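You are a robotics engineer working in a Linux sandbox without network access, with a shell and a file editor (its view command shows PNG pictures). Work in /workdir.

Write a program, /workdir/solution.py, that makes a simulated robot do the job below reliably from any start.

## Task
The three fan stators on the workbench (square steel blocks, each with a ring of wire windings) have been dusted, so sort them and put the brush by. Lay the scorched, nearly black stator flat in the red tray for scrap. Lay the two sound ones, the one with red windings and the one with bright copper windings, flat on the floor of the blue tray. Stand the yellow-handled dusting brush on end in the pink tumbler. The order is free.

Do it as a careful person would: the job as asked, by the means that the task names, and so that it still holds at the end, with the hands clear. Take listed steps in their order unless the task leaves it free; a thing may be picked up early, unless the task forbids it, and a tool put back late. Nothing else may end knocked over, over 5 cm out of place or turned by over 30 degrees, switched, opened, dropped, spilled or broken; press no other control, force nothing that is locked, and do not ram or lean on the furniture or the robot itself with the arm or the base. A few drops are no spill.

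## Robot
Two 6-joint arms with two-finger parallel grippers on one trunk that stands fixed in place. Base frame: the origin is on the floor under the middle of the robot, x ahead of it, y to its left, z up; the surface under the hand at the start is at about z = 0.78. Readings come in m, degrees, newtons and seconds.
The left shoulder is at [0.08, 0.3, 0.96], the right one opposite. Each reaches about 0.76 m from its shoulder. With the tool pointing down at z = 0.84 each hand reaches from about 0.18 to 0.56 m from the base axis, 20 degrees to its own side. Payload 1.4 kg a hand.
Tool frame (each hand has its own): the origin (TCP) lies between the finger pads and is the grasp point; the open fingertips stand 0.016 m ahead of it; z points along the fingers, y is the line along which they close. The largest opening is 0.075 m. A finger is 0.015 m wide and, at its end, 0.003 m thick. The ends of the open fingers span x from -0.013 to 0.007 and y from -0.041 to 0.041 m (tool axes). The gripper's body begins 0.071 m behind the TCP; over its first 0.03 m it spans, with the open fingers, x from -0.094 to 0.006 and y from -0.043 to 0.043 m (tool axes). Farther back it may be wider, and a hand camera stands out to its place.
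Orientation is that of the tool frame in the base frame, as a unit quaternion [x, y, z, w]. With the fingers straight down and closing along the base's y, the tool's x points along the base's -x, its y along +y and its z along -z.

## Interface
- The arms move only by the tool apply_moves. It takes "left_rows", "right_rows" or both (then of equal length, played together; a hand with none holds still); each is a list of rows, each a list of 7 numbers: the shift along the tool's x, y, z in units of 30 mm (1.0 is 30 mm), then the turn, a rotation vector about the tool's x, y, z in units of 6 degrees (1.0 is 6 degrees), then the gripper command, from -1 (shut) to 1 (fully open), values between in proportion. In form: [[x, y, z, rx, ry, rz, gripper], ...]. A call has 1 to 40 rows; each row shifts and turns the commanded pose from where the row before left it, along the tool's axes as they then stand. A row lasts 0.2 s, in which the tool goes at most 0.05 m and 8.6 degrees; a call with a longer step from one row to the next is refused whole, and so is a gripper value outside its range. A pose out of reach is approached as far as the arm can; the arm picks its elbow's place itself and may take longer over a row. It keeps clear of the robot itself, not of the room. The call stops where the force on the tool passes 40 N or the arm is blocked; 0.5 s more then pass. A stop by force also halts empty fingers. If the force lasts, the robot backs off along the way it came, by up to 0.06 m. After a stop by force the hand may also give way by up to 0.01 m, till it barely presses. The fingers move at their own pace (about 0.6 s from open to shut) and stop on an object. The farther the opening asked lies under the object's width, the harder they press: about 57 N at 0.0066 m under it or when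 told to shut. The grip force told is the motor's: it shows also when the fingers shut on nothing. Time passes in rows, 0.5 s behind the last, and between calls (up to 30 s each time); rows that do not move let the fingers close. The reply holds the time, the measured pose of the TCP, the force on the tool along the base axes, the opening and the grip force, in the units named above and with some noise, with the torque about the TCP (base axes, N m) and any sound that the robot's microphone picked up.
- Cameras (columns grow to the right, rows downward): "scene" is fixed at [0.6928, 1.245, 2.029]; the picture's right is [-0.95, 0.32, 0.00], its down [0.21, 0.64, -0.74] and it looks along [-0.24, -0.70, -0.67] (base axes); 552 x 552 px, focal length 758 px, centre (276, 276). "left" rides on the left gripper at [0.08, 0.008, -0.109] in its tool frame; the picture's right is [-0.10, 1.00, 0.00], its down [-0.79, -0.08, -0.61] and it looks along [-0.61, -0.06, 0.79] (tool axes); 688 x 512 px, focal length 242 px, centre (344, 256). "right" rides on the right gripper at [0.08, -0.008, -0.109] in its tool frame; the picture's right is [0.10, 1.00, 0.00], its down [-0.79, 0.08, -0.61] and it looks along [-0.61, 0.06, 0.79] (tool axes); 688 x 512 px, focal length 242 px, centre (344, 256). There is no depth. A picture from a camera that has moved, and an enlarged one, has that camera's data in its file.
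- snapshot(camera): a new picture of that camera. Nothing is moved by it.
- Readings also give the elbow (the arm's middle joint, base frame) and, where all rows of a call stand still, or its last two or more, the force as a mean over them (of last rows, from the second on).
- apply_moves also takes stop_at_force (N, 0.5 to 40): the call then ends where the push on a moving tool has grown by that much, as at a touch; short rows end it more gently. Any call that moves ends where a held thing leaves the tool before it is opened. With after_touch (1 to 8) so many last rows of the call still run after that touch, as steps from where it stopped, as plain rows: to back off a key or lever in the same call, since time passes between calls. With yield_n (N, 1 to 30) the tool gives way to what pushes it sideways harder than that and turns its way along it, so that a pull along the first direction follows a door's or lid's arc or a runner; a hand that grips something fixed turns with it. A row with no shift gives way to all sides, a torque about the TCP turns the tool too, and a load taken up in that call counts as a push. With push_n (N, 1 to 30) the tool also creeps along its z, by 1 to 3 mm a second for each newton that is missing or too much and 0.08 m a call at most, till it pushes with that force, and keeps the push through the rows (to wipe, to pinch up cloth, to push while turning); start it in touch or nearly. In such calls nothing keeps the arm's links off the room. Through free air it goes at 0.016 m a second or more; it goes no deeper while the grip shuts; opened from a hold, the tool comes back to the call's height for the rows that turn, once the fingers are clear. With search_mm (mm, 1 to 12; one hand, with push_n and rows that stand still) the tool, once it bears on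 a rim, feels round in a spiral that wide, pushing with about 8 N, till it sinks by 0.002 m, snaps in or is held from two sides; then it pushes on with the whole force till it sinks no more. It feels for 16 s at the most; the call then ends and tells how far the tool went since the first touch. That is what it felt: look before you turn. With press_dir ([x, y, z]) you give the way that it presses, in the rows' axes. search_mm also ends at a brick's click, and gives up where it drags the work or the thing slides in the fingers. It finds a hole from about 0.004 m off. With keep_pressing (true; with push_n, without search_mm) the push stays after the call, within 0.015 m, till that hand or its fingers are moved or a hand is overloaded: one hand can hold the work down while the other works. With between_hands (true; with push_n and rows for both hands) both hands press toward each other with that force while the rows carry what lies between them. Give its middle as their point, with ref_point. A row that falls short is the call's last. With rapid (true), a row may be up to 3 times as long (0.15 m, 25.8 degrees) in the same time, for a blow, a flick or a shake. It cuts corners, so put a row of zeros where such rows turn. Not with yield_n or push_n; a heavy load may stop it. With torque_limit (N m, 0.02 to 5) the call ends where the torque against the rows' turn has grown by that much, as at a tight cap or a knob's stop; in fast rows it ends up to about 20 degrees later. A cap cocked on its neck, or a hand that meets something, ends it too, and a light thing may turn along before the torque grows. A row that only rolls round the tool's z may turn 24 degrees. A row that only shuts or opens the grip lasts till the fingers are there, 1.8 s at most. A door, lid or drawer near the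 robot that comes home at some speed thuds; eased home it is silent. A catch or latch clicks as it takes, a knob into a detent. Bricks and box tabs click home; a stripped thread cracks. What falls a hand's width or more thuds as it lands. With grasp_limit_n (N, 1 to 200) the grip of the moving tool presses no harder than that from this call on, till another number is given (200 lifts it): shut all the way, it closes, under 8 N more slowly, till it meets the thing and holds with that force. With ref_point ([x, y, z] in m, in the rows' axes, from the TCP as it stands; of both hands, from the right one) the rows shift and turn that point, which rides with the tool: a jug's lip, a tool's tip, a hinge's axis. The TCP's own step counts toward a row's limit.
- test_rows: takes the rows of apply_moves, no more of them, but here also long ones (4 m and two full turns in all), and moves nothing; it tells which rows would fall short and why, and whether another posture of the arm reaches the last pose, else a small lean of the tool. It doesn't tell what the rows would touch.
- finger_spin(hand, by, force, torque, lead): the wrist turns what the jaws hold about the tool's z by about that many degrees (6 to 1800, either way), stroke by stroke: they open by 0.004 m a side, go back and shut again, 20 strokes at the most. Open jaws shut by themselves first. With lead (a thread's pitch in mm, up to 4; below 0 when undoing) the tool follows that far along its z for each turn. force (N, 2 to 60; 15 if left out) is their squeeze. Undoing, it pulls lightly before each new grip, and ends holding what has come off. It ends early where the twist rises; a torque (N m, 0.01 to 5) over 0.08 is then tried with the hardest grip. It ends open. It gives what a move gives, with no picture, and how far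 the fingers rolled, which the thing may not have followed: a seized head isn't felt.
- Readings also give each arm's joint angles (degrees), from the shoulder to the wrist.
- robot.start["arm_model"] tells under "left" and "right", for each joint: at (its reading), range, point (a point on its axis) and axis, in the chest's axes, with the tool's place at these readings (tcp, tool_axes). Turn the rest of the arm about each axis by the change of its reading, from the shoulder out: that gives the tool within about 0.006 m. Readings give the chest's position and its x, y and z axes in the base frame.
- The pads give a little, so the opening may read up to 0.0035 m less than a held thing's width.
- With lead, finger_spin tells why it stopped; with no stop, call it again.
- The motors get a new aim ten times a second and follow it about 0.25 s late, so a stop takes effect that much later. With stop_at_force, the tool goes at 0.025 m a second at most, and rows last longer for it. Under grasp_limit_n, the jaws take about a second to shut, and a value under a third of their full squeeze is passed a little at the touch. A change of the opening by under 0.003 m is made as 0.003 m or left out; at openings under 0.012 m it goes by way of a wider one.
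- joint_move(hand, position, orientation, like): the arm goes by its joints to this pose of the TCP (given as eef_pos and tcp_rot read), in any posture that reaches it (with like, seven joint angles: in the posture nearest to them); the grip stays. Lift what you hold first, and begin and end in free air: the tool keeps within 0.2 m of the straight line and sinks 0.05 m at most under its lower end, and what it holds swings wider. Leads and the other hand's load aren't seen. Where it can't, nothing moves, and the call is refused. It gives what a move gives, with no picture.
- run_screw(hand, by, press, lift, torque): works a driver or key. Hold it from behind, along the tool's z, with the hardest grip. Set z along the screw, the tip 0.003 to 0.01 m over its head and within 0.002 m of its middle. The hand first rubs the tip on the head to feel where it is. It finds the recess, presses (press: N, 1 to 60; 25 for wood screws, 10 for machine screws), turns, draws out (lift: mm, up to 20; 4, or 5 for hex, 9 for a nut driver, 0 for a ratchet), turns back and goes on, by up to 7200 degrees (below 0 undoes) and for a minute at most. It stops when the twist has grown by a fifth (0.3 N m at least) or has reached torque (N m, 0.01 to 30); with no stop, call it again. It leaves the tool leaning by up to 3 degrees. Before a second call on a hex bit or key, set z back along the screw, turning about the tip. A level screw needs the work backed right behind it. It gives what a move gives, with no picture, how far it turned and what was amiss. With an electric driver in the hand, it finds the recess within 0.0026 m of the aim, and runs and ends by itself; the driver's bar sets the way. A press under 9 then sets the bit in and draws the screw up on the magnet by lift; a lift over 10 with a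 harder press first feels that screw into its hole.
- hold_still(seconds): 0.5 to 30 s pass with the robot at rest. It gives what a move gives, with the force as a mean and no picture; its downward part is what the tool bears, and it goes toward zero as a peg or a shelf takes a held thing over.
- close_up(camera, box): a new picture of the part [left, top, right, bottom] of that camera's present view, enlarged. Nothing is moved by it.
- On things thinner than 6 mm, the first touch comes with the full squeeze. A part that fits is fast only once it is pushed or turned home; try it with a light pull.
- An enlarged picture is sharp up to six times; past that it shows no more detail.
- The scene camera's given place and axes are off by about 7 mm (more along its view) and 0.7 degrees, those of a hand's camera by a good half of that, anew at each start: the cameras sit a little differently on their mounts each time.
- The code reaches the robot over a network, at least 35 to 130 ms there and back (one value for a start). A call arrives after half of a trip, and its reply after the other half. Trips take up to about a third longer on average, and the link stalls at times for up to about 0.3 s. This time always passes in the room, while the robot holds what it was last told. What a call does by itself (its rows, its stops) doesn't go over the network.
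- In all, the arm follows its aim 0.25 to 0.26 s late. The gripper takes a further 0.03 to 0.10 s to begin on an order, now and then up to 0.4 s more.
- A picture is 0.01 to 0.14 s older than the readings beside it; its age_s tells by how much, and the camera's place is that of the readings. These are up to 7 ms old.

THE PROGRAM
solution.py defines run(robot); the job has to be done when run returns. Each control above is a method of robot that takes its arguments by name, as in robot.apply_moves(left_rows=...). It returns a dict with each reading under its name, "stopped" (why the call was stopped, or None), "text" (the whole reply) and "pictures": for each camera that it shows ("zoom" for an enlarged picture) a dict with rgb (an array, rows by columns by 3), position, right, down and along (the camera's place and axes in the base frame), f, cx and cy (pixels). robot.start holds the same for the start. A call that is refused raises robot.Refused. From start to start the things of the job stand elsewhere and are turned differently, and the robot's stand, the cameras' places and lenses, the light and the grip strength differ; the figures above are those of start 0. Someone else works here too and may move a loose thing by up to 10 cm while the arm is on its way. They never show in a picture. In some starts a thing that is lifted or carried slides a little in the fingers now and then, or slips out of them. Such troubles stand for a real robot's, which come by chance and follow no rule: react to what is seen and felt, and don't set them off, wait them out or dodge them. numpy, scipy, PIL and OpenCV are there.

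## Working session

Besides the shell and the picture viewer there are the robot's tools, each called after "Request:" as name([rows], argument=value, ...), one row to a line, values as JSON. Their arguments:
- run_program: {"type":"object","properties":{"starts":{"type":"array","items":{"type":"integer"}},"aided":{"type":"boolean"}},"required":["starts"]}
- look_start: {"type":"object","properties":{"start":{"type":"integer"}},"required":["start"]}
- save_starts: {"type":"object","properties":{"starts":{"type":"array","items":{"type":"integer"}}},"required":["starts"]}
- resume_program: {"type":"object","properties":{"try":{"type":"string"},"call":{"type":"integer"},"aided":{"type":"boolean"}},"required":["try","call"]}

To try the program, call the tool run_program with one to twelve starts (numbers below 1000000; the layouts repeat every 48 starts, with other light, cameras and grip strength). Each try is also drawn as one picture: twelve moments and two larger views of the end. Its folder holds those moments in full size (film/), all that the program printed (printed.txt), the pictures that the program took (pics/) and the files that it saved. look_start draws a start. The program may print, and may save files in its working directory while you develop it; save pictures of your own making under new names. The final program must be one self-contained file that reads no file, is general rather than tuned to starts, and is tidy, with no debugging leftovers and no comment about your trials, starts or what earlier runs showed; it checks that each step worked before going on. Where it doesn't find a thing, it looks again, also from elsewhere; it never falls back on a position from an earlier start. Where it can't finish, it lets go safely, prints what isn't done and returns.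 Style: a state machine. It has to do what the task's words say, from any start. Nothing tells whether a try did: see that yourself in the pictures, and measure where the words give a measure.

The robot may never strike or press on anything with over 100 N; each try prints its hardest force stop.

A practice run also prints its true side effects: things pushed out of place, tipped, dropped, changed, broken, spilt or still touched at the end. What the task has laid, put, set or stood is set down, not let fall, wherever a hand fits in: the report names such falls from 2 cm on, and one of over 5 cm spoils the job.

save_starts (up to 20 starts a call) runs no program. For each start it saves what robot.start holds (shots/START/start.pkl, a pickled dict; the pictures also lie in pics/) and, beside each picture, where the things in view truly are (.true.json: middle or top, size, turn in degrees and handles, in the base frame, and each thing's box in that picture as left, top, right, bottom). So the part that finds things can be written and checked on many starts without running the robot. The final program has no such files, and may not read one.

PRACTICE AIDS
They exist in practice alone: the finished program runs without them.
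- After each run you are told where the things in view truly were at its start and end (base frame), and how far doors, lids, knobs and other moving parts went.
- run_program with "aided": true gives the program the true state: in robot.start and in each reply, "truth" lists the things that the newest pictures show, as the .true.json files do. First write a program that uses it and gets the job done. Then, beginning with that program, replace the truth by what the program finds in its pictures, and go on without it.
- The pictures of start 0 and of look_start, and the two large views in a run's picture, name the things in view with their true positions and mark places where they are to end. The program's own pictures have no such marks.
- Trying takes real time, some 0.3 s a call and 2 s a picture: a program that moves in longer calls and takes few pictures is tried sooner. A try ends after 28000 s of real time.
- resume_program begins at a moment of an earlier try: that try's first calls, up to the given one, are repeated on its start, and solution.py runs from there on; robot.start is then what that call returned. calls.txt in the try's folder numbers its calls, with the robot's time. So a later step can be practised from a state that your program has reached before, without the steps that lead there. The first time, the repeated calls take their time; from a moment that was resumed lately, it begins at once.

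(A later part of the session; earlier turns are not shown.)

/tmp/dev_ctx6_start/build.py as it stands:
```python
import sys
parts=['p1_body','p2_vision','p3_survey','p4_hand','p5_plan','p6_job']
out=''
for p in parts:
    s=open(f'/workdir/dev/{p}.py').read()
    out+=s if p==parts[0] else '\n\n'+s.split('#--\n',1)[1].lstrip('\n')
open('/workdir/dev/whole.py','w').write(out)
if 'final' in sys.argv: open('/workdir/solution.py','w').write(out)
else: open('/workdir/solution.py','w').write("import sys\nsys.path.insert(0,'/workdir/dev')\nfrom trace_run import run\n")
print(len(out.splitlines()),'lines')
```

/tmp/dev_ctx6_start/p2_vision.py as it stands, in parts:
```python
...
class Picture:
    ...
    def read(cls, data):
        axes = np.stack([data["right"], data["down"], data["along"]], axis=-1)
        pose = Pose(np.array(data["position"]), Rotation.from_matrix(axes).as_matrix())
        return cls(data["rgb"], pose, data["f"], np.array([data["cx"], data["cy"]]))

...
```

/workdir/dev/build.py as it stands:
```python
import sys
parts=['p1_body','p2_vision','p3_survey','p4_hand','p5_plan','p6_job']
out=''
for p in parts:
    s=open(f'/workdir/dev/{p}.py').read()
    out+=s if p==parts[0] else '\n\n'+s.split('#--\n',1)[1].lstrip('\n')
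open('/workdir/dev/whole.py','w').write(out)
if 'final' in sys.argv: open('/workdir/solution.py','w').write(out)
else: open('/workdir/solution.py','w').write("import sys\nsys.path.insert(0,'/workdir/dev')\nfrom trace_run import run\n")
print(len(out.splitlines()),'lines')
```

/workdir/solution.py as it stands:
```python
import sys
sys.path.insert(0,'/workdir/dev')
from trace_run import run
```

```bash
cd /workdir/dev; cat p2_vision.py; python3 build.py final; awk 'length>110' /workdir/solution.py; python3 -m pyflakes /workdir/solution.py 2>&1 | head; python3 - <<'E'
import re,ast
s=open('/workdir/solution.py').read()
t=ast.parse(s)
names=[n.name for n in ast.walk(t) if isinstance(n,(ast.FunctionDef,ast.ClassDef))]+[x.id for n in ast.walk(t) if isinstance(n,ast.Assign) for x in n.targets if isinstance(x,ast.Name) and x.id.isupper()]
print([n for n in names if len(re.findall(r'\b'+n+r'\b',s))<2])
E
```

```text
from p1_body import *
#--
# ---------------------------------------------------------------- seeing

FINEST = 2500.0  # pixels a metre; finer pictures are shrunk to this
WOOD = np.array([0.18, -0.21])  # the bench's tint: red and blue against green, as logarithms

# The feature by which each thing is spotted from afar, and the width of its patch.
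LOOKS = {"stator": ("wire", 0.06), "brush": ("yellow", 0.06), "tumbler": ("shape", 0.06),
         "red tray": ("red", 0.14), "blue tray": ("blue", 0.16)}

# The brush from tail to bristles: place along it, half width and half thickness.
BRUSH_OUTLINE = np.array([
    (-0.0795, 0.0035, 0.003), (-0.064, 0.007, 0.005), (-0.050, 0.0085, 0.005),
    (-0.036, 0.0085, 0.005), (-0.006, 0.0065, 0.005), (0.004, 0.008, 0.005),
    (0.018, 0.0125, 0.005), (0.050, 0.013, 0.005), (0.078, 0.0165, 0.005)])
BRUSH_JOINTS = np.array([-0.063, 0.019, 0.050])  # where handle, ferrule and bristles begin

# The outline of an open finger, as the hand's camera sees it.
FINGER_OUTLINE = np.array([
    (-0.0324, 0.0375, -0.0250), (-0.0035, 0.0367, 0.0114), (0.0045, 0.0384, 0.0164),
    (0.0054, 0.0396, 0.0155), (0.0001, 0.0480, -0.0057), (0.0078, 0.0572, -0.0480)])


def blur(image, sigma):
    return cv2.GaussianBlur(image, (0, 0), max(sigma, 0.3))


@dataclass
class Picture:
    rgb: np.ndarray
    pose: Pose
    focal: float
    centre: np.ndarray

    @classmethod
    def read(cls, data):
        axes = np.stack([data["right"], data["down"], data["along"]], axis=-1)
        pose = Pose(np.array(data["position"]), Rotation.from_matrix(axes).as_matrix())
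        return cls(data["rgb"], pose, data["f"], np.array([data["cx"], data["cy"]]))

    @property
    def size(self):
        return np.array(self.rgb.shape[1::-1])

    def project(self, points):
        local = self.pose.to_local(points)
        return self.centre + self.focal * local[..., :2] / np.maximum(local[..., 2:], 0.005)

    def shrunk(self, scale):
        rgb = cv2.resize(self.rgb, None, fx=scale, fy=scale, interpolation=cv2.INTER_AREA)
        return Picture(rgb, self.pose, self.focal * scale, self.centre * scale)


def light_and_tint(rgb):
    logs = np.log(blur(rgb.astype(np.float32), 0.7) + 8)
    return logs.mean(axis=2), blur(logs[..., ::2] - logs[..., 1:2], 0.8)


def colour_cast(picture):
    """A camera's cast in red, green and blue, by the commonest colour where the bench must be."""
    x, y = grid(np.arange(0.3, 0.75, 0.02), np.arange(-0.55, 0.55, 0.02))
    pixels = picture.project(np.stack([x, y, 0 * x + BENCH], axis=-1)).astype(int)
    column, row = pixels[((pixels >= 0) & (pixels < picture.size)).all(axis=-1)].T
    tints = light_and_tint(blur(picture.rgb, 1.5))[1][row, column]
    alike = norm(tints[:, None] - tints) < 0.05
    votes = alike.sum(axis=1) * np.exp(-(norm(tints - WOOD) / 0.075) ** 2)
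    if votes.max(initial=0) < 3:
        return np.ones(3, np.float32)
    red, blue = np.median(tints[alike[votes.argmax()]], axis=0) - WOOD
    return np.exp([red, 0, blue], dtype=np.float32)


def feature_maps(rgb, mm):
    """What each pixel looks like, at mm pixels a millimetre; the wood in view trims the tint."""
    light, tint = light_and_tint(rgb)
    wood = (np.abs(tint - WOOD) < 0.11).all(axis=-1)
    usual_light = np.median(light)
    if wood.mean() > 0.1:
        tint -= np.median(tint[wood], axis=0) - WOOD
        usual_light = np.median(light[wood])
    red, blue = cv2.split(tint)

    tone = np.dstack([light, 1.5 * red, 1.5 * blue])
    gx, gy = (cv2.Sobel(tone, -1, *order, scale=1 / 8) for order in ((1, 0), (0, 1)))
    xx, yy, xy = (blur(dot(a, b), 0.8) for a, b in ((gx, gx), (gy, gy), (gx, gy)))
    strength = xx + yy + 0.025 ** 2

    disc = cv2.getStructuringElement(cv2.MORPH_ELLIPSE, (2 * max(1, int(1.5 * mm)) + 1,) * 2)
    glints = np.minimum(cv2.morphologyEx(light, cv2.MORPH_TOPHAT, disc), 0.35)
    smooth = blur(light, 0.4 * mm)
    ring = np.round(3.2 * mm * circle(8)[:, :2]).astype(int)
    around = np.min([np.roll(smooth, step, axis=(0, 1)) for step in ring], axis=0)
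    return {
        "edge cos": (xx - yy) / strength,
        "edge sin": 2 * xy / strength,
        "wire": ramp(blur(glints, 1.2 * mm), 0.05, 0.14) * ramp(blur(red, 1.2 * mm), 0.14, 0.28),
        "glint": ramp(glints, 0.03, 0.15),
        "hole": ramp(around - smooth, 0.03, 0.35),
        "red": ramp(red, 0.4, 0.6) * ramp(blue + 0.5 * red, -0.1, 0.05),
        "blue": ramp(blue - red, 0.25, 0.5),
        "yellow": ramp(blue, -0.45, -0.7) * ramp(red + 0.25 * blue, 0.2, 0.08),
        "straw": ramp(red + blue, -0.12, -0.22) * ramp(red, 0.0, 0.06),
        "orange": ramp(red, 0.33, 0.48) * ramp(blue + 0.5 * red, -0.05, -0.2),
        "pink": ramp(blue, -0.17, -0.11) * ramp(red, 0.04, 0.09) * ramp(red, 0.33, 0.26),
        "grey": ramp(red - blue, 0.3, 0.15) * ramp(blue - red, 0.3, 0.15) * ramp(light, 5.1, 4.7),
        "wood": ramp(norm(tint - WOOD), 0.13, 0.08),
        "glow": light - usual_light + 1.6 * red - 1.3 * blue,
        "hue": red + blue,
    }


class View:
    """A picture made ready for finding things at about a distance from its camera.

    Solids (distance functions) and balls are what may stand in the way.
    """

    def __init__(self, picture, distance, solids=(), balls=None):
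        self.picture = picture.shrunk(min(1.0, FINEST * distance / picture.focal))
        self.eye = picture.pose.p
        self.mm = self.picture.focal / distance / 1000
        self.maps = feature_maps(self.picture.rgb, self.mm)
        self.blurred = {}
        self.solids, self.balls = solids, balls

    def map(self, name, haze):
        if (name, haze) not in self.blurred:
            self.blurred[name, haze] = blur(self.maps[name].astype(np.float32), haze * self.mm)
        return self.blurred[name, haze]

    def sample(self, name, pixels, haze):
        """A map, blurred by haze millimetres, at rows of pixels."""
        spots = (pixels - 0.5).astype(np.float32)
        return cv2.remap(self.map(name, haze), spots, None, cv2.INTER_LINEAR)

    def shows(self, points):
        pixels = self.picture.project(points)
        shown = ((pixels > 1) & (pixels < self.picture.size - 1)).all(axis=-1)
        for solid in self.solids:
            shown &= unblocked(points, self.eye, solid, last=0.15)
        if self.balls is not None:
            shown &= sight_room(points, self.eye, self.balls) > 0.004
        return shown

    def match(self, marks, poses, haze):
        """How well the picture bears out a thing's marks at each pose; 1 at the very best."""
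        total = np.zeros(len(poses.p))
        for mark in marks:
            pixels = self.picture.project(poses.to_world(mark.points))
            if mark.feature == "edge":
                ahead = self.picture.project(poses.to_world(mark.points + 0.001 * mark.along))
                u, v = np.moveaxis(ahead - pixels, -1, 0)
                values = ((v * v - u * u) * self.sample("edge cos", pixels, haze)
                          - 2 * u * v * self.sample("edge sin", pixels, haze)) / (u * u + v * v + 1e-9)
            else:
                values = self.sample(mark.feature, pixels, haze)
            total += mark.weight * values.mean(axis=-1)
        return total


@dataclass
class Mark:
    """Points of a thing at which a feature shows, or with a negative weight must not."""
    feature: str
    weight: float
    points: np.ndarray
    along: np.ndarray = None

    def where(self, keep):
        along = None if self.along is None else self.along[keep]
        return Mark(self.feature, self.weight, self.points[keep], along)


def edges(weight, lines, count):
    """An edge mark with count points on each piece of some lines of corners."""
    starts = np.concatenate([line[:-1] for line in lines])
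    steps = np.concatenate([np.diff(line, axis=0) for line in lines])
    shares = (np.arange(count)[:, None, None] + 0.5) / count
    return Mark("edge", weight, (starts + shares * steps).reshape(-1, 3),
                np.tile(unit(steps), (count, 1)))


def unblocked(points, eye, distance, first=0.003, last=0.07):
    """Which points have a ray to the eye that is free over a stretch of it."""
    steps = np.minimum(np.arange(first, last, 0.0035), norm(eye - points)[:, None])[..., None]
    return distance(points[:, None] + unit(eye - points)[:, None] * steps).min(axis=1) > 0


def stator_marks(half, eye):
    side, wire, coil = half[0], 0.0062, 0.0232
    face, crown = half[2] - 2 * wire, half[2] - wire

    def solid(p):
        radius = norm(p[..., :2])
        block = np.maximum(box_distance(p, [side - 0.001, side - 0.001, face]), 0.017 - radius)
        return np.minimum(block, np.hypot(radius - coil, np.abs(p[..., 2]) - crown) - wire) + 0.0005

    def seen(mark):
        return mark.where(unblocked(mark.points, eye, solid))

    near = np.sign(eye[2])
    windings = [circle(20, coil + wire * np.cos(a), sign * (crown + wire * np.sin(a)))
                for a in np.radians([15, 90, 165]) for sign in (1, -1)]
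    halo = np.concatenate([circle(24, side + 0.005, near * z) for z in (face, crown)]
                          + [circle(8, 0.008, near * crown), circle(8, 0.016, 0)])
    beside = halo[unblocked(halo, eye, lambda p: np.hypot(
        norm(p[..., :2]) - coil, np.abs(p[..., 2]) - crown) - wire - 0.002, first=-0.06)]
    corner, across = side - 0.0045, unit(np.cross(eye, UP))
    flanks = [corner * np.sign(way) + 0.0045 * way + np.outer([-face, face], UP)
              for way in (across, -across)]
    facing = ramp(abs(unit(eye)[2]), 0.15, 0.45)
    return [seen(Mark("wire", 0.35, np.concatenate(windings))), Mark("wire", -0.35, beside),
            seen(Mark("hole", 0.3 * facing, frame(corner, corner, near * face)[:4])),
            seen(edges(0.35, [frame(side, side, face), frame(side, side, -face)], 10)),
            edges(0.3 * (1 - facing), flanks, 6)]


def brush_marks(eye):
    facing = unit(eye * [0, 1, 1])
    across = np.cross(facing, [1, 0, 0])

    def sections(x):
        """The spine, and from there the ways to the flank and to the side that faces the eye."""
        width, depth = (np.interp(x, BRUSH_OUTLINE[:, 0], BRUSH_OUTLINE[:, i]) for i in (1, 2))
        return (np.outer(x, [1, 0, 0]), np.outer(np.hypot(width * across[1], depth * across[2]), across),
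                np.outer(1 / np.hypot(facing[1] / width, facing[2] / depth), facing))

    def face(first, last, count):
        middle, side, front = sections(np.linspace(first, last, count))
        return np.concatenate([middle + 0.8 * front + share * side for share in (-0.6, 0, 0.6)])

    spine, flank, _ = sections(np.linspace(BRUSH_OUTLINE[0, 0], BRUSH_OUTLINE[-1, 0], 33))
    outside = [spine + sign * (flank + 0.004 * across) for sign in (-1, 1)]
    joints = [middle + front + np.outer([-0.6, 0.6], side)
              for middle, side, front in zip(*sections(BRUSH_JOINTS))]
    handle, ferrule, bristles = BRUSH_JOINTS
    tail = face(handle - 0.012, handle - 0.002, 3)
    return [Mark("yellow", 0.3, face(handle + 0.002, ferrule, 16)),
            Mark("yellow", 0.2, face(bristles - 0.012, bristles - 0.001, 5)),
            Mark("yellow", -0.25, face(bristles + 0.001, bristles + 0.012, 5)),
            Mark("yellow", -0.45, np.concatenate(outside)),
            Mark("orange", 0.1, tail), Mark("yellow", -0.05, tail),
            edges(0.3, [spine + flank, spine - flank], 1), edges(0.15, joints, 7)]


def tumbler_marks(half, eye):
    rim = circle(36, half[0] - 0.001, half[2])
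    foot = circle(36, half[0] - 0.006, 0.001 - half[2])
    across = unit(np.cross(eye, UP))
    sides = [np.stack([sign * half[0] * across + half * UP,
                       sign * (half[0] - 0.005) * across - half * UP]) for sign in (-1, 1)]
    mouth = np.concatenate([circle(16, share * half[0], half[2]) for share in (0.4, 0.8)])
    halo = circle(36, half[0] + 0.006, half[2])
    base = edges(0.05, [np.concatenate([foot, foot[:1]])], 1)
    return [Mark("pink", 0.3, mouth), Mark("pink", -0.2, halo[halo[:, :2] @ eye[:2] < 0]),
            Mark("glint", 0.2, rim), edges(0.25, [np.concatenate([rim, rim[:1]])], 1),
            edges(0.2, sides, 12), base.where(base.points[:, :2] @ eye[:2] > 0)]


def tray_marks(name, eye):
    tray = Thing(name, ORIGIN)
    x, y, z = tray.half

    def loops(grown):
        return [frame(x + grown, y + grown, z), frame(x + grown, y + grown, -z)]

    def walls(points):
        return tray.distance(points) + 0.0005

    halo = edges(0, loops(0.006), 8).points
    outline = edges(0.4, loops(0) + [frame(x - TRAY_WALL, y - TRAY_WALL, TRAY_FLOOR - z)], 8)
    colour = name.split()[0]
    return [Mark(colour, 0.6, edges(0, loops(-0.005) + loops(-0.035), 6).points),
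            Mark(colour, -0.6, halo[unblocked(halo, eye, lambda p: walls(p) - 0.003, -0.12, 0.12)]),
            outline.where(unblocked(outline.points, eye, walls, last=0.12))]


def marks_in(view, thing):
    """The marks of a thing that a view can show; one mostly hidden counts for less."""
    eye = thing.pose.to_local(view.eye)
    if thing.kind == "stator":
        marks = stator_marks(thing.half, eye)
    elif thing.kind == "tumbler":
        marks = tumbler_marks(thing.half, eye)
    else:
        marks = brush_marks(eye) if thing.kind == "brush" else tray_marks(thing.name, eye)
    shown = []
    for mark in marks:
        if mark.feature == "edge" and thing.kind != "brush":
            mark = mark.where(np.abs(dot(mark.along, unit(eye - mark.points))) < 0.93)
        keep = view.shows(thing.pose.to_world(mark.points))
        if keep.any() and mark.weight:
            share = min(1.0, 2.5 * keep.mean())
            shown.append(replace(mark.where(keep), weight=mark.weight * share))
    return shown


@dataclass
class Doubt:
    """How far a guess may be off: sideways at most, and as a rule in place (m) and turn (degrees)."""
    reach: float
    side: float
    height: float
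    tilt: float
    spin: float


def fit(view, guesses, doubt, axes=np.eye(3)):
    """The thing that best explains the view, and its match; the doubt holds along the given axes."""
    tilt, spin = np.radians([doubt.tilt, doubt.spin])
    likely = np.array([doubt.side, doubt.side, doubt.height, tilt, tilt, spin])
    spread = np.minimum(likely, [0.004, 0.004, 0.008, 0.12, 0.12, 0.12])
    steps = np.arange(-int(doubt.reach / 0.006), int(doubt.reach / 0.006) + 1) * 0.006
    shifts = np.stack(grid(steps, steps, *[[0.0]] * 4), axis=-1)

    def changed(guess, changes):
        along_base = np.concatenate([changes[..., :3] @ axes.T, changes[..., 3:] @ axes.T], axis=-1)
        return Thing(guess.name, moved(guess.pose, along_base))

    def improve(guess, change, haze, narrowing):
        marks = marks_in(view, changed(guess, change))

        def worth(changes):
            oddness = np.log1p((changes / (2 * likely + 1e-9)) ** 2).sum(axis=-1)
            return view.match(marks, changed(guess, changes).pose, haze) - 0.02 * oddness

        if narrowing is None:
            values = worth(shifts)
            return values.max(), guess, shifts[values.argmax()]
        change, value = maximise(worth, change, spread * narrowing, 8)
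        return value, guess, change

    found = [(0, guess, np.zeros(6)) for guess in guesses]
    for haze, narrowing, keep in ((4.0, None, 7), (1.5, 1.0, 2), (0.5, 0.4, 1), (0.3, 0.15, 1)):
        found = [improve(guess, change, haze, narrowing) for _, guess, change in found]
        found = sorted(found, key=lambda result: -result[0])[:keep]
    thing = changed(*found[0][1:])
    return thing, view.match(marks_in(view, thing), thing.pose[None], 0.5)[0]


def plate_marks(eye):
    x, y, z = PLATE_HALF
    outline = edges(1.0, [frame(x, y, z) + PLATE_MIDDLE, frame(x, y, -z) + PLATE_MIDDLE], 30)
    return [outline.where(unblocked(outline.points, eye, trunk_distance))]


def finger_marks(tool, gap):
    finger = FINGER_OUTLINE + [0, (gap - FULL_GAP) / 2, 0]
    flesh = finger[[1, 4]].mean(axis=0) + np.outer(np.linspace(0, 0.8, 8),
                                                   finger[[0, 5]].mean(axis=0) - finger[1])
    sides = ([1, -1, 1], [1, 1, 1])
    return [edges(1.0, [tool.to_world(finger * side) for side in sides], 10),
            Mark("grey", 0.3, tool.to_world(np.concatenate([flesh * side for side in sides])))]


def mount_error(picture, marks, shift, degrees):
    """How a camera really sits in its stated axes, judged by marks on the robot, and the match."""
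    view = View(picture, norm(marks[0].points.mean(axis=0) - picture.pose.p))
    marks = [mark.where(view.shows(mark.points)) for mark in marks]
    if not all(len(mark.points) for mark in marks):
        return ORIGIN, 0.0
    likely = np.repeat([shift, np.radians(degrees)], 3)

    def worth(changes, pixels):
        seeming = picture.pose @ moved(ORIGIN, changes).inverse() @ picture.pose.inverse()
        return view.match(marks, seeming, pixels / view.mm) - 0.003 * norm(changes / likely) ** 2

    change, match = np.zeros(6), 0.0
    for pixels, widening in ((3.0, 1.5), (1.0, 0.5), (0.4, 0.2)):
        change, match = maximise(lambda c: worth(c, pixels), change, likely * widening, 6, 300)
    return moved(ORIGIN, change), match


def spots(view, name, count, decoy=None):
    """The places over the bench that look most like a thing from afar, best first.

    A decoy is a tray whose walls look alike and are left out.
    """
    feature, width = LOOKS["stator" if name in STATORS else name]
    x, y = np.meshgrid(np.arange(-0.15, 0.9, 0.01), np.arange(-0.7, 0.7, 0.01))
    points = np.stack([x, y, 0 * x + BENCH + 0.9 * SIZES[name][2]], axis=-1)
    if feature == "shape":
        models = Thing(name, Pose(points.reshape(-1, 3), np.eye(3))).resting(BENCH)
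        marks = tumbler_marks(models.half, view.eye - [0.5, 0, BENCH])
        peaks = view.match(marks, models.pose, 2.5).reshape(x.shape)
    else:
        look = view.sample(feature, view.picture.project(points), 4.0)
        if decoy:
            look *= unblocked(points.reshape(-1, 3), view.eye, lambda p: decoy.distance(p) - 0.012,
                              -0.06, 0.02).reshape(x.shape)
        peaks = blur(look, width / 0.04) - blur(look, width / 0.015)
    peaks[box_distance(points - PLATE_MIDDLE, PLATE_HALF[:2]) < 0] = 0
    found = []
    while len(found) < count and peaks.max() > 0.02:
        found.append(points.reshape(-1, 3)[peaks.argmax()])
        peaks[norm(points - found[-1]) < 0.8 * width] = 0
    return found


def winding_colour(view, stator):
    """How brightly a stator's windings glow beside the bench, and how red they are."""
    windings = stator_marks(stator.half, stator.pose.to_local(view.eye))[0]
    points = stator.pose.to_world(windings.points)
    pixels = view.picture.project(points[view.shows(points) | ~view.shows(points).any()])[None]
    return np.array([np.median(view.sample(name, pixels, 1.0)) for name in ("glow", "hue")])
1942 lines
python3.13: No module named pyflakes
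['__matmul__', '__getitem__', 'search', 'choose', 'approach', 'drag', 'lift', 'carry', 'aim', 'set_down', 'aim_brush', 'stand_brush', 'release', 'recover', 'give_up']
```

Request:
run_program(starts=[5000,5001,5002,5003,5004,5005,5006,5007,5008,5009,5010,5011])

```text
start 5000: the program ran to its end; ended at 259 s after 225 calls; force stops 0; side effects: none; picture: runs/048_start5000/film.png
truly, at the start (base frame, m): scorched fan stator middle [0.402, 0.041, 0.802], turned -156.0 degrees; red tray top [0.486, 0.277, 0.783], turned 108.0 degrees; red fan stator middle [0.554, -0.134, 0.799], turned 106.0 degrees; blue tray top [0.46, -0.322, 0.783], turned 20.0 degrees; copper fan stator middle [0.675, -0.042, 0.804], turned 110.0 degrees; yellow dusting brush middle [0.42, -0.068, 0.785], turned -9.0 degrees; pink tumbler middle [0.503, 0.068, 0.829], turned -107.0 degrees; blue tray middle [0.46, -0.322, 0.794], turned 20.0 degrees; red tray middle [0.486, 0.277, 0.805], turned 108.0 degrees; stator bolt middle [0.617, 0.35, 0.783], turned -130.0 degrees; fan rotor middle [0.667, 0.251, 0.796], turned -70.0 degrees; fan regulator board middle [0.68, -0.375, 0.788], turned -86.0 degrees; fan capacitor middle [0.65, 0.54, 0.787], turned -30.0 degrees
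truly, at the end (base frame, m): scorched fan stator middle [0.492, 0.276, 0.805], turned -115.0 degrees; red tray top [0.486, 0.277, 0.783], turned 108.0 degrees; red fan stator middle [0.501, -0.309, 0.802], turned 20.0 degrees; blue tray top [0.46, -0.322, 0.783], turned 20.0 degrees; copper fan stator middle [0.418, -0.337, 0.806], turned 109.0 degrees; yellow dusting brush middle [0.523, 0.062, 0.862], turned -28.0 degrees; pink tumbler middle [0.506, 0.07, 0.829], turned -107.0 degrees
truly, parts that move: test key slides from 0 (shut) to 2 (open) mm: -0 at the start, -0 to -0 on the way, -0 at the end; tester power key slides from 0 (shut) to 2 (open) mm: -0 at the start, -0 to -0 on the way, -0 at the end
All done.

start 5001: the program ran to its end; ended at 215 s after 197 calls; force stops 0; side effects: none; picture: runs/048_start5001/film.png
truly, at the start (base frame, m): scorched fan stator middle [0.394, 0.042, 0.802], turned 46.0 degrees; red tray top [0.344, 0.361, 0.783], turned 102.0 degrees; red fan stator middle [0.56, -0.118, 0.799], turned -171.0 degrees; blue tray top [0.329, -0.341, 0.783], turned 92.0 degrees; copper fan stator middle [0.532, -0.029, 0.804], turned -111.0 degrees; yellow dusting brush middle [0.311, -0.057, 0.785], turned -5.0 degrees; pink tumbler middle [0.571, 0.101, 0.829], turned 48.0 degrees; red tray middle [0.344, 0.361, 0.805], turned 102.0 degrees; blue tray middle [0.329, -0.341, 0.794], turned 92.0 degrees; stator bolt middle [0.517, 0.35, 0.783], turned -130.0 degrees; fan rotor middle [0.567, 0.251, 0.796], turned -70.0 degrees; fan regulator board middle [0.58, -0.375, 0.788], turned -86.0 degrees; fan capacitor middle [0.55, 0.54, 0.787], turned -30.0 degrees; hank of copper wire middle [0.715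, -0.145, 0.786], turned -80.0 degrees; hank of burnt wire middle [0.745, -0.225, 0.786], turned -80.0 degrees; lead of the bench iron middle [0.725, -0.449, 0.786]
truly, at the end (base frame, m): scorched fan stator middle [0.342, 0.366, 0.805], turned 103.0 degrees; red tray top [0.344, 0.361, 0.783], turned 102.0 degrees; red fan stator middle [0.328, -0.38, 0.802], turned 91.0 degrees; copper fan stator middle [0.327, -0.302, 0.806], turned -178.0 degrees; yellow dusting brush middle [0.586, 0.091, 0.863], turned -64.0 degrees; pink tumbler middle [0.571, 0.101, 0.829], turned 48.0 degrees; red tray middle [0.344, 0.361, 0.805], turned 102.0 degrees; blue tray middle [0.329, -0.341, 0.794], turned 92.0 degrees
truly, parts that move: bench scale tare button slides from 0 (shut) to 2 (open) mm: -0 at the start, -0 to -0 on the way, -0 at the end; test key slides from 0 (shut) to 2 (open) mm: -0 at the start, -0 to -0 on the way, -0 at the end; tester power key slides from 0 (shut) to 2 (open) mm: -0 at the start, -0 to -0 on the way, -0 at the end; bottom right small parts cabinet drawer slides from 0 (shut) to 125 (open) mm: 0 at the start, 0 to 0 on the way, 0 at the end; third right small parts cabinet drawer slides from 0 (shut) to 125 (open) mm: 0 at the start, 0 to 0 on the way, 0 at the end
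All done.

start 5002: the program ran to its end; ended at 206 s after 193 calls; force stops 0; side effects: none; picture: runs/048_start5002/film.png
truly, at the start (base frame, m): scorched fan stator middle [0.228, -0.199, 0.802], turned 53.0 degrees; red tray top [0.43, -0.136, 0.783], turned -140.0 degrees; red fan stator middle [0.243, -0.425, 0.799], turned -28.0 degrees; blue tray top [0.002, -0.497, 0.783], turned 30.0 degrees; copper fan stator middle [0.385, -0.425, 0.804], turned 93.0 degrees; yellow dusting brush middle [0.201, -0.283, 0.785], turned -41.0 degrees; pink tumbler middle [0.353, -0.268, 0.829], turned -166.0 degrees; red tray middle [0.43, -0.136, 0.805], turned -140.0 degrees; blue tray middle [0.002, -0.497, 0.794], turned 30.0 degrees; hank of copper wire middle [0.403, -0.608, 0.786], turned -125.0 degrees; fan rotor middle [0.578, -0.223, 0.796], turned -115.0 degrees; fan regulator board middle [0.145, -0.675, 0.788], turned -131.0 degrees; test key middle [0.537, -0.568, 0.832], slid to -0.0 (shut 0.0, open 0.002); stator bolt middle [0.613, -0.118, 0.783], turned -175.0 degrees; tester power key middle [0.573, -0.604, 0.832], slid to -0.0 (shut 0.0, open 0.002)
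truly, at the end (base frame, m): scorched fan stator middle [0.431, -0.142, 0.805], turned 40.0 degrees; red tray top [0.43, -0.136, 0.783], turned -140.0 degrees; red fan stator middle [0.04, -0.488, 0.802], turned -153.0 degrees; blue tray top [0.002, -0.497, 0.783], turned 30.0 degrees; copper fan stator middle [-0.034, -0.516, 0.806], turned -62.0 degrees; yellow dusting brush middle [0.345, -0.263, 0.858], turned 170.0 degrees; pink tumbler middle [0.356, -0.269, 0.829], turned -167.0 degrees; fan regulator board middle [0.145, -0.675, 0.788], turned -131.0 degrees; blue tray middle [0.002, -0.497, 0.794], turned 30.0 degrees; hank of copper wire middle [0.403, -0.608, 0.786], turned -125.0 degrees; hank of burnt wire middle [0.368, -0.686, 0.786], turned -125.0 degrees; lead of the bench iron middle [0.195, -0.83, 0.786]; bench scale tare button middle [0.395, -0.756, 0.799], slid to -0.0 (shut 0.0, open 0.002); test key middle [0.537, -0.568, 0.832], slid to -0.0 (shut 0.0, open 0.002); station power key middle [0.339, -0.905, 0.87], slid to -0.0 (shut 0.0, open 0.002); blue soldering iron middle [0.178, -0.949, 0.822], turned -45.0 degrees
truly, parts that move: test key slides from 0 (shut) to 2 (open) mm: -0 at the start, -0 to -0 on the way, -0 at the end; tester power key slides from 0 (shut) to 2 (open) mm: -0 at the start, -0 to -0 on the way, -0 at the end; station power key slides from 0 (shut) to 2 (open) mm: -0 at the start, -0 to -0 on the way, -0 at the end; bench scale tare button slides from 0 (shut) to 2 (open) mm: -0 at the start, -0 to -0 on the way, -0 at the end
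All done.

start 5003: the program ran to its end; ended at 244 s after 212 calls; force stops 0; side effects: none; picture: runs/048_start5003/film.png
truly, at the start (base frame, m): scorched fan stator middle [0.373, -0.011, 0.802], turned 19.0 degrees; red tray top [0.407, 0.286, 0.783], turned -177.0 degrees; red fan stator middle [0.57, -0.194, 0.799], turned 36.0 degrees; blue tray top [0.459, -0.38, 0.783], turned 102.0 degrees; copper fan stator middle [0.613, -0.054, 0.804], turned 14.0 degrees; yellow dusting brush middle [0.412, -0.116, 0.785], turned 156.0 degrees; pink tumbler middle [0.564, 0.079, 0.829], turned -99.0 degrees; red tray middle [0.407, 0.286, 0.805], turned -177.0 degrees; blue tray middle [0.459, -0.38, 0.794], turned 102.0 degrees; stator bolt middle [0.567, 0.3, 0.783], turned -130.0 degrees; fan rotor middle [0.617, 0.201, 0.796], turned -70.0 degrees; stator bolt middle [0.635, 0.333, 0.783], turned -60.0 degrees; fan regulator board middle [0.63, -0.425, 0.788], turned -86.0 degrees; fan capacitor middle [0.6, 0.49, 0.787], turned -30.0 degrees; hank of copper wire middle [0.765, -0.195, 0.786], turned -80.0 degrees; hank of burnt wire middle [0.795, -0.275, 0.786], turned -80.0 degrees
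truly, at the end (base frame, m): scorched fan stator middle [0.403, 0.286, 0.805], turned 93.0 degrees; red tray top [0.407, 0.286, 0.783], turned -177.0 degrees; red fan stator middle [0.469, -0.419, 0.802], turned 11.0 degrees; copper fan stator middle [0.452, -0.336, 0.806], turned -80.0 degrees; yellow dusting brush middle [0.565, 0.068, 0.858], turned -93.0 degrees; pink tumbler middle [0.564, 0.079, 0.829], turned -99.0 degrees; blue tray middle [0.459, -0.38, 0.794], turned 102.0 degrees; red tray middle [0.407, 0.286, 0.805], turned -177.0 degrees
truly, parts that move: station power key slides from 0 (shut) to 2 (open) mm: -0 at the start, -0 to -0 on the way, -0 at the end; test key slides from 0 (shut) to 2 (open) mm: -0 at the start, -0 to -0 on the way, -0 at the end; bench scale tare button slides from 0 (shut) to 2 (open) mm: -0 at the start, -0 to -0 on the way, -0 at the end; tester power key slides from 0 (shut) to 2 (open) mm: -0 at the start, -0 to -0 on the way, -0 at the end
Stopped in LIFT: Stopped('stopped in row 1 (right hand): the held thing left the tool; the commanded pose is now the measured one')
All done.

start 5004: the program ran to its end; ended at 213 s after 187 calls; force stops 0; side effects: none; picture: runs/048_start5004/film.png
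truly, at the start (base frame, m): scorched fan stator middle [0.433, 0.069, 0.802], turned -110.0 degrees; red tray top [0.465, 0.332, 0.783], turned -37.0 degrees; red fan stator middle [0.59, -0.19, 0.799], turned 95.0 degrees; blue tray top [0.415, -0.307, 0.783], turned -77.0 degrees; copper fan stator middle [0.601, -0.066, 0.804], turned 145.0 degrees; yellow dusting brush middle [0.434, -0.083, 0.785], turned 129.0 degrees; pink tumbler middle [0.607, 0.094, 0.829], turned -115.0 degrees; blue tray middle [0.415, -0.307, 0.794], turned -77.0 degrees; red tray middle [0.465, 0.332, 0.805], turned -37.0 degrees; stator bolt middle [0.617, 0.35, 0.783], turned -130.0 degrees; fan rotor middle [0.667, 0.251, 0.796], turned -70.0 degrees; fan regulator board middle [0.68, -0.375, 0.788], turned -86.0 degrees; fan capacitor middle [0.65, 0.54, 0.787], turned -30.0 degrees
truly, at the end (base frame, m): scorched fan stator middle [0.466, 0.333, 0.805], turned -127.0 degrees; red tray top [0.465, 0.332, 0.783], turned -37.0 degrees; red fan stator middle [0.423, -0.341, 0.802], turned 14.0 degrees; copper fan stator middle [0.404, -0.26, 0.806], turned 14.0 degrees; yellow dusting brush middle [0.592, 0.093, 0.863], turned -176.0 degrees; pink tumbler middle [0.607, 0.094, 0.829], turned -115.0 degrees; blue tray middle [0.415, -0.307, 0.794], turned -77.0 degrees; red tray middle [0.465, 0.332, 0.805], turned -37.0 degrees
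truly, parts that move: station power key slides from 0 (shut) to 2 (open) mm: -0 at the start, -0 to -0 on the way, -0 at the end; tester power key slides from 0 (shut) to 2 (open) mm: -0 at the start, -0 to -0 on the way, -0 at the end; test key slides from 0 (shut) to 2 (open) mm: -0 at the start, -0 to -0 on the way, -0 at the end
All done.

start 5005: the program ran to its end; ended at 206 s after 182 calls; force stops 0; side effects: none; picture: runs/048_start5005/film.png
truly, at the start (base frame, m): scorched fan stator middle [0.451, 0.087, 0.802], turned 53.0 degrees; red tray top [0.348, 0.262, 0.783], turned 160.0 degrees; red fan stator middle [0.536, -0.124, 0.799], turned 88.0 degrees; blue tray top [0.392, -0.37, 0.783], turned -15.0 degrees; copper fan stator middle [0.537, -0.021, 0.804], turned -8.0 degrees; yellow dusting brush middle [0.316, -0.049, 0.785], turned 86.0 degrees; pink tumbler middle [0.595, 0.097, 0.829], turned -133.0 degrees; red tray middle [0.348, 0.262, 0.805], turned 160.0 degrees; blue tray middle [0.392, -0.37, 0.794], turned -15.0 degrees; stator bolt middle [0.517, 0.35, 0.783], turned -130.0 degrees; fan rotor middle [0.567, 0.251, 0.796], turned -70.0 degrees; fan regulator board middle [0.58, -0.375, 0.788], turned -86.0 degrees; stator bolt middle [0.563, 0.447, 0.783], turned 20.0 degrees; stator bolt middle [0.599, 0.475, 0.783], turned -15.0 degrees; fan capacitor middle [0.55, 0.54, 0.787], turned -30.0 degrees; hank of copper wire middle [0.715, -0.145, 0.786], turned -80.0 degrees
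truly, at the end (base frame, m): scorched fan stator middle [0.347, 0.261, 0.805], turned 71.0 degrees; red tray top [0.348, 0.262, 0.783], turned 160.0 degrees; red fan stator middle [0.425, -0.38, 0.802], turned 74.0 degrees; blue tray top [0.392, -0.37, 0.783], turned -15.0 degrees; copper fan stator middle [0.356, -0.36, 0.806], turned -15.0 degrees; yellow dusting brush middle [0.582, 0.085, 0.862], turned -135.0 degrees; pink tumbler middle [0.596, 0.098, 0.829], turned -133.0 degrees; blue tray middle [0.392, -0.37, 0.794], turned -15.0 degrees; red tray middle [0.348, 0.262, 0.805], turned 160.0 degrees
truly, parts that move: bench scale tare button slides from 0 (shut) to 2 (open) mm: -0 at the start, -0 to -0 on the way, -0 at the end; test key slides from 0 (shut) to 2 (open) mm: -0 at the start, -0 to -0 on the way, -0 at the end; tester power key slides from 0 (shut) to 2 (open) mm: -0 at the start, -0 to -0 on the way, -0 at the end
All done.

start 5006: the program ran to its end; ended at 203 s after 183 calls; force stops 0; side effects: none; picture: runs/048_start5006/film.png
truly, at the start (base frame, m): scorched fan stator middle [0.369, 0.125, 0.802], turned -14.0 degrees; red tray top [0.387, 0.303, 0.783], turned 131.0 degrees; red fan stator middle [0.596, -0.122, 0.799], turned -105.0 degrees; blue tray top [0.381, -0.216, 0.783], turned -95.0 degrees; copper fan stator middle [0.438, -0.028, 0.804], turned -107.0 degrees; yellow dusting brush middle [0.395, 0.049, 0.785], turned -6.0 degrees; pink tumbler middle [0.621, 0.128, 0.829], turned -63.0 degrees; red tray middle [0.387, 0.303, 0.805], turned 131.0 degrees; blue tray middle [0.381, -0.216, 0.794], turned -95.0 degrees; fan rotor middle [0.617, 0.301, 0.796], turned -70.0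 degrees; fan regulator board middle [0.63, -0.325, 0.788], turned -86.0 degrees; fan capacitor middle [0.6, 0.59, 0.787], turned -30.0 degrees; lead of the bench iron middle [0.775, -0.399, 0.786]; hank of burnt wire middle [0.795, -0.175, 0.786], turned -80.0 degrees; hank of copper wire middle [0.765, -0.095, 0.786], turned -80.0 degrees
truly, at the end (base frame, m): scorched fan stator middle [0.387, 0.307, 0.805], turned 42.0 degrees; red tray top [0.387, 0.303, 0.783], turned 131.0 degrees; red fan stator middle [0.372, -0.259, 0.802], turned -5.0 degrees; copper fan stator middle [0.385, -0.168, 0.806], turned -95.0 degrees; yellow dusting brush middle [0.639, 0.137, 0.862], turned 35.0 degrees; pink tumbler middle [0.623, 0.127, 0.829], turned -63.0 degrees; red tray middle [0.387, 0.303, 0.805], turned 131.0 degrees
truly, parts that move: test key slides from 0 (shut) to 2 (open) mm: -0 at the start, -0 to -0 on the way, -0 at the end; tester power key slides from 0 (shut) to 2 (open) mm: -0 at the start, -0 to -0 on the way, -0 at the end; bench scale tare button slides from 0 (shut) to 2 (open) mm: -0 at the start, -0 to -0 on the way, -0 at the end; bottom right small parts cabinet drawer slides from 0 (shut) to 125 (open) mm: 0 at the start, 0 to 0 on the way, 0 at the end; third right small parts cabinet drawer slides from 0 (shut) to 125 (open) mm: 0 at the start, 0 to 0 on the way, 0 at the end
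All done.

start 5007: the program ran to its end; ended at 262 s after 233 calls; force stops 0; side effects: none; picture: runs/048_start5007/film.png
truly, at the start (base frame, m): scorched fan stator middle [0.532, 0.043, 0.802], turned -101.0 degrees; red tray top [0.426, 0.297, 0.783], turned 62.0 degrees; red fan stator middle [0.677, -0.236, 0.799], turned 53.0 degrees; blue tray top [0.45, -0.267, 0.783], turned -87.0 degrees; copper fan stator middle [0.571, -0.043, 0.804], turned -80.0 degrees; yellow dusting brush middle [0.428, -0.11, 0.785], turned 0.0 degrees; pink tumbler middle [0.672, -0.026, 0.829], turned -45.0 degrees; red tray middle [0.426, 0.297, 0.805], turned 62.0 degrees; blue tray middle [0.45, -0.267, 0.794], turned -87.0 degrees; stator bolt middle [0.617, 0.3, 0.783], turned -130.0 degrees; fan rotor middle [0.667, 0.201, 0.796], turned -70.0 degrees; stator bolt middle [0.663, 0.397, 0.783], turned 20.0 degrees; stator bolt middle [0.685, 0.333, 0.783], turned -60.0 degrees; fan regulator board middle [0.68, -0.425, 0.788], turned -86.0 degrees; stator bolt middle [0.699, 0.425, 0.783], turned -15.0 degrees; hank of copper wire middle [0.815, -0.195, 0.786], turned -80.0 degrees
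truly, at the end (base frame, m): scorched fan stator middle [0.427, 0.299, 0.805], turned -28.0 degrees; red tray top [0.426, 0.297, 0.783], turned 63.0 degrees; red fan stator middle [0.451, -0.231, 0.802], turned -178.0 degrees; blue tray top [0.45, -0.267, 0.783], turned -87.0 degrees; copper fan stator middle [0.454, -0.301, 0.806], turned -178.0 degrees; yellow dusting brush middle [0.692, -0.032, 0.862], turned -22.0 degrees; pink tumbler middle [0.675, -0.024, 0.829], turned -45.0 degrees
truly, parts that move: test key slides from 0 (shut) to 2 (open) mm: -0 at the start, -0 to -0 on the way, -0 at the end; tester power key slides from 0 (shut) to 2 (open) mm: -0 at the start, -0 to -0 on the way, -0 at the end; bench scale tare button slides from 0 (shut) to 2 (open) mm: -0 at the start, -0 to -0 on the way, -0 at the end
All done.

start 5008: the program ran to its end; ended at 210 s after 185 calls; force stops 0; side effects: none; picture: runs/048_start5008/film.png
truly, at the start (base frame, m): scorched fan stator middle [0.312, 0.146, 0.802], turned -172.0 degrees; red tray top [0.408, 0.35, 0.783], turned 11.0 degrees; red fan stator middle [0.565, -0.037, 0.799], turned 26.0 degrees; blue tray top [0.398, -0.263, 0.783], turned 177.0 degrees; copper fan stator middle [0.393, -0.009, 0.804], turned 43.0 degrees; yellow dusting brush middle [0.287, 0.004, 0.785], turned -109.0 degrees; pink tumbler middle [0.435, 0.168, 0.829], turned 136.0 degrees; red tray middle [0.408, 0.35, 0.805], turned 11.0 degrees; blue tray middle [0.398, -0.263, 0.794], turned 177.0 degrees; fan rotor middle [0.567, 0.301, 0.796], turned -70.0 degrees; stator bolt middle [0.517, 0.4, 0.783], turned -130.0 degrees; fan regulator board middle [0.58, -0.325, 0.788], turned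 -86.0 degrees; stator bolt middle [0.563, 0.497, 0.783], turned 20.0 degrees; stator bolt middle [0.599, 0.525, 0.783], turned -15.0 degrees; fan capacitor middle [0.55, 0.59, 0.787], turned -30.0 degrees; lead of the bench iron middle [0.725, -0.399, 0.786]
truly, at the end (base frame, m): scorched fan stator middle [0.407, 0.348, 0.805], turned -170.0 degrees; red tray top [0.408, 0.35, 0.783], turned 10.0 degrees; red fan stator middle [0.375, -0.262, 0.802], turned -3.0 degrees; blue tray top [0.398, -0.263, 0.783], turned 177.0 degrees; copper fan stator middle [0.435, -0.269, 0.806], turned -93.0 degrees; yellow dusting brush middle [0.425, 0.17, 0.858], turned 160.0 degrees; pink tumbler middle [0.437, 0.166, 0.829], turned 137.0 degrees; red tray middle [0.408, 0.35, 0.805], turned 10.0 degrees
truly, parts that move: bench scale tare button slides from 0 (shut) to 2 (open) mm: -0 at the start, -0 to -0 on the way, -0 at the end; test key slides from 0 (shut) to 2 (open) mm: -0 at the start, -0 to -0 on the way, -0 at the end; tester power key slides from 0 (shut) to 2 (open) mm: -0 at the start, -0 to -0 on the way, -0 at the end; station power key slides from 0 (shut) to 2 (open) mm: -0 at the start, -0 to -0 on the way, -0 at the end
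All done.

start 5009: the program ran to its end; ended at 208 s after 178 calls; force stops 0; side effects: none; picture: runs/048_start5009/film.png
truly, at the start (base frame, m): scorched fan stator middle [0.421, 0.046, 0.802], turned -51.0 degrees; red tray top [0.385, 0.28, 0.783], turned -45.0 degrees; red fan stator middle [0.619, -0.148, 0.799], turned 170.0 degrees; blue tray top [0.428, -0.336, 0.783], turned -169.0 degrees; copper fan stator middle [0.501, -0.1, 0.804], turned 164.0 degrees; yellow dusting brush middle [0.359, -0.136, 0.785], turned 38.0 degrees; pink tumbler middle [0.647, 0.102, 0.829], turned 56.0 degrees; red tray middle [0.385, 0.28, 0.805], turned -45.0 degrees; blue tray middle [0.428, -0.336, 0.794], turned -169.0 degrees; stator bolt middle [0.567, 0.35, 0.783], turned -130.0 degrees; fan rotor middle [0.617, 0.251, 0.796], turned -70.0 degrees; fan regulator board middle [0.63, -0.375, 0.788], turned -86.0 degrees; stator bolt middle [0.613, 0.447, 0.783], turned 20.0 degrees; stator bolt middle [0.649, 0.475, 0.783], turned -15.0 degrees; fan capacitor middle [0.6, 0.54, 0.787], turned -30.0 degrees; hank of copper wire middle [0.765, -0.145, 0.786], turned -80.0 degrees
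truly, at the end (base frame, m): scorched fan stator middle [0.387, 0.283, 0.805], turned -46.0 degrees; red tray top [0.385, 0.28, 0.783], turned -45.0 degrees; red fan stator middle [0.398, -0.347, 0.802], turned -168.0 degrees; blue tray top [0.428, -0.336, 0.783], turned -168.0 degrees; copper fan stator middle [0.474, -0.332, 0.806], turned -170.0 degrees; yellow dusting brush middle [0.633, 0.09, 0.862], turned -140.0 degrees; pink tumbler middle [0.647, 0.102, 0.829], turned 56.0 degrees; blue tray middle [0.428, -0.336, 0.794], turned -168.0 degrees
truly, parts that move: test key slides from 0 (shut) to 2 (open) mm: -0 at the start, -0 to -0 on the way, -0 at the end; tester power key slides from 0 (shut) to 2 (open) mm: -0 at the start, -0 to -0 on the way, -0 at the end; bench scale tare button slides from 0 (shut) to 2 (open) mm: -0 at the start, -0 to -0 on the way, -0 at the end
All done.

start 5010: the program ran to its end; ended at 215 s after 181 calls; force stops 0; side effects: none; picture: runs/048_start5010/film.png
truly, at the start (base frame, m): scorched fan stator middle [0.377, 0.045, 0.802], turned 78.0 degrees; red tray top [0.406, 0.239, 0.783], turned -104.0 degrees; red fan stator middle [0.564, -0.167, 0.799], turned -9.0 degrees; blue tray top [0.382, -0.338, 0.783], turned 166.0 degrees; copper fan stator middle [0.567, -0.077, 0.804], turned -100.0 degrees; yellow dusting brush middle [0.416, -0.123, 0.785], turned 29.0 degrees; pink tumbler middle [0.501, 0.047, 0.829], turned -89.0 degrees; blue tray middle [0.382, -0.338, 0.794], turned 166.0 degrees; red tray middle [0.406, 0.239, 0.805], turned -104.0 degrees; stator bolt middle [0.517, 0.3, 0.783], turned -130.0 degrees; fan rotor middle [0.567, 0.201, 0.796], turned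 -70.0 degrees; stator bolt middle [0.585, 0.333, 0.783], turned -60.0 degrees; fan regulator board middle [0.58, -0.425, 0.788], turned -86.0 degrees; fan capacitor middle [0.55, 0.49, 0.787], turned -30.0 degrees; hank of copper wire middle [0.715, -0.195, 0.786], turned -80.0 degrees; hank of burnt wire middle [0.745, -0.275, 0.786], turned -80.0 degrees
truly, at the end (base frame, m): scorched fan stator middle [0.408, 0.244, 0.805], turned 77.0 degrees; red tray top [0.406, 0.239, 0.783], turned -104.0 degrees; red fan stator middle [0.345, -0.331, 0.802], turned 76.0 degrees; blue tray top [0.382, -0.338, 0.783], turned 166.0 degrees; copper fan stator middle [0.421, -0.349, 0.806], turned -104.0 degrees; yellow dusting brush middle [0.493, 0.032, 0.862], turned -122.0 degrees; pink tumbler middle [0.502, 0.047, 0.829], turned -89.0 degrees; blue tray middle [0.382, -0.338, 0.794], turned 166.0 degrees; red tray middle [0.406, 0.239, 0.805], turned -104.0 degrees
truly, parts that move: bench scale tare button slides from 0 (shut) to 2 (open) mm: -0 at the start, -0 to -0 on the way, -0 at the end; test key slides from 0 (shut) to 2 (open) mm: -0 at the start, -0 to -0 on the way, -0 at the end; tester power key slides from 0 (shut) to 2 (open) mm: -0 at the start, -0 to -0 on the way, -0 at the end
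All done.

start 5011: the program ran to its end; ended at 219 s after 198 calls; force stops 0; side effects: none; picture: runs/048_start5011/film.png
truly, at the start (base frame, m): scorched fan stator middle [0.308, -0.042, 0.802], turned 76.0 degrees; red tray top [0.397, 0.293, 0.783], turned -24.0 degrees; red fan stator middle [0.561, -0.225, 0.799], turned 95.0 degrees; blue tray top [0.305, -0.415, 0.783], turned 92.0 degrees; copper fan stator middle [0.472, -0.134, 0.804], turned -87.0 degrees; yellow dusting brush middle [0.401, -0.113, 0.785], turned -85.0 degrees; pink tumbler middle [0.479, 0.132, 0.829], turned 171.0 degrees; red tray middle [0.397, 0.293, 0.805], turned -24.0 degrees; blue tray middle [0.305, -0.415, 0.794], turned 92.0 degrees; fan rotor middle [0.567, 0.201, 0.796], turned -70.0 degrees; stator bolt middle [0.563, 0.397, 0.783], turned 20.0 degrees; stator bolt middle [0.585, 0.333, 0.783], turned -60.0 degrees; fan regulator board middle [0.58, -0.425, 0.788], turned -86.0 degrees; stator bolt middle [0.599, 0.425, 0.783], turned -15.0 degrees; fan capacitor middle [0.55, 0.49, 0.787], turned -30.0 degrees; hank of copper wire middle [0.715, -0.195, 0.786], turned -80.0 degrees
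truly, at the end (base frame, m): scorched fan stator middle [0.399, 0.295, 0.805], turned 158.0 degrees; red tray top [0.397, 0.293, 0.783], turned -24.0 degrees; red fan stator middle [0.307, -0.457, 0.802], turned 3.0 degrees; blue tray top [0.305, -0.415, 0.783], turned 92.0 degrees; copper fan stator middle [0.307, -0.374, 0.806], turned -178.0 degrees; yellow dusting brush middle [0.461, 0.131, 0.862], turned 179.0 degrees; pink tumbler middle [0.48, 0.132, 0.829], turned 171.0 degrees; blue tray middle [0.305, -0.415, 0.794], turned 92.0 degrees; red tray middle [0.397, 0.293, 0.805], turned -24.0 degrees
truly, parts that move: bench scale tare button slides from 0 (shut) to 2 (open) mm: -0 at the start, -0 to -0 on the way, -0 at the end; test key slides from 0 (shut) to 2 (open) mm: -0 at the start, -0 to -0 on the way, -0 at the end; tester power key slides from 0 (shut) to 2 (open) mm: -0 at the start, -0 to -0 on the way, -0 at the end
All done.
```

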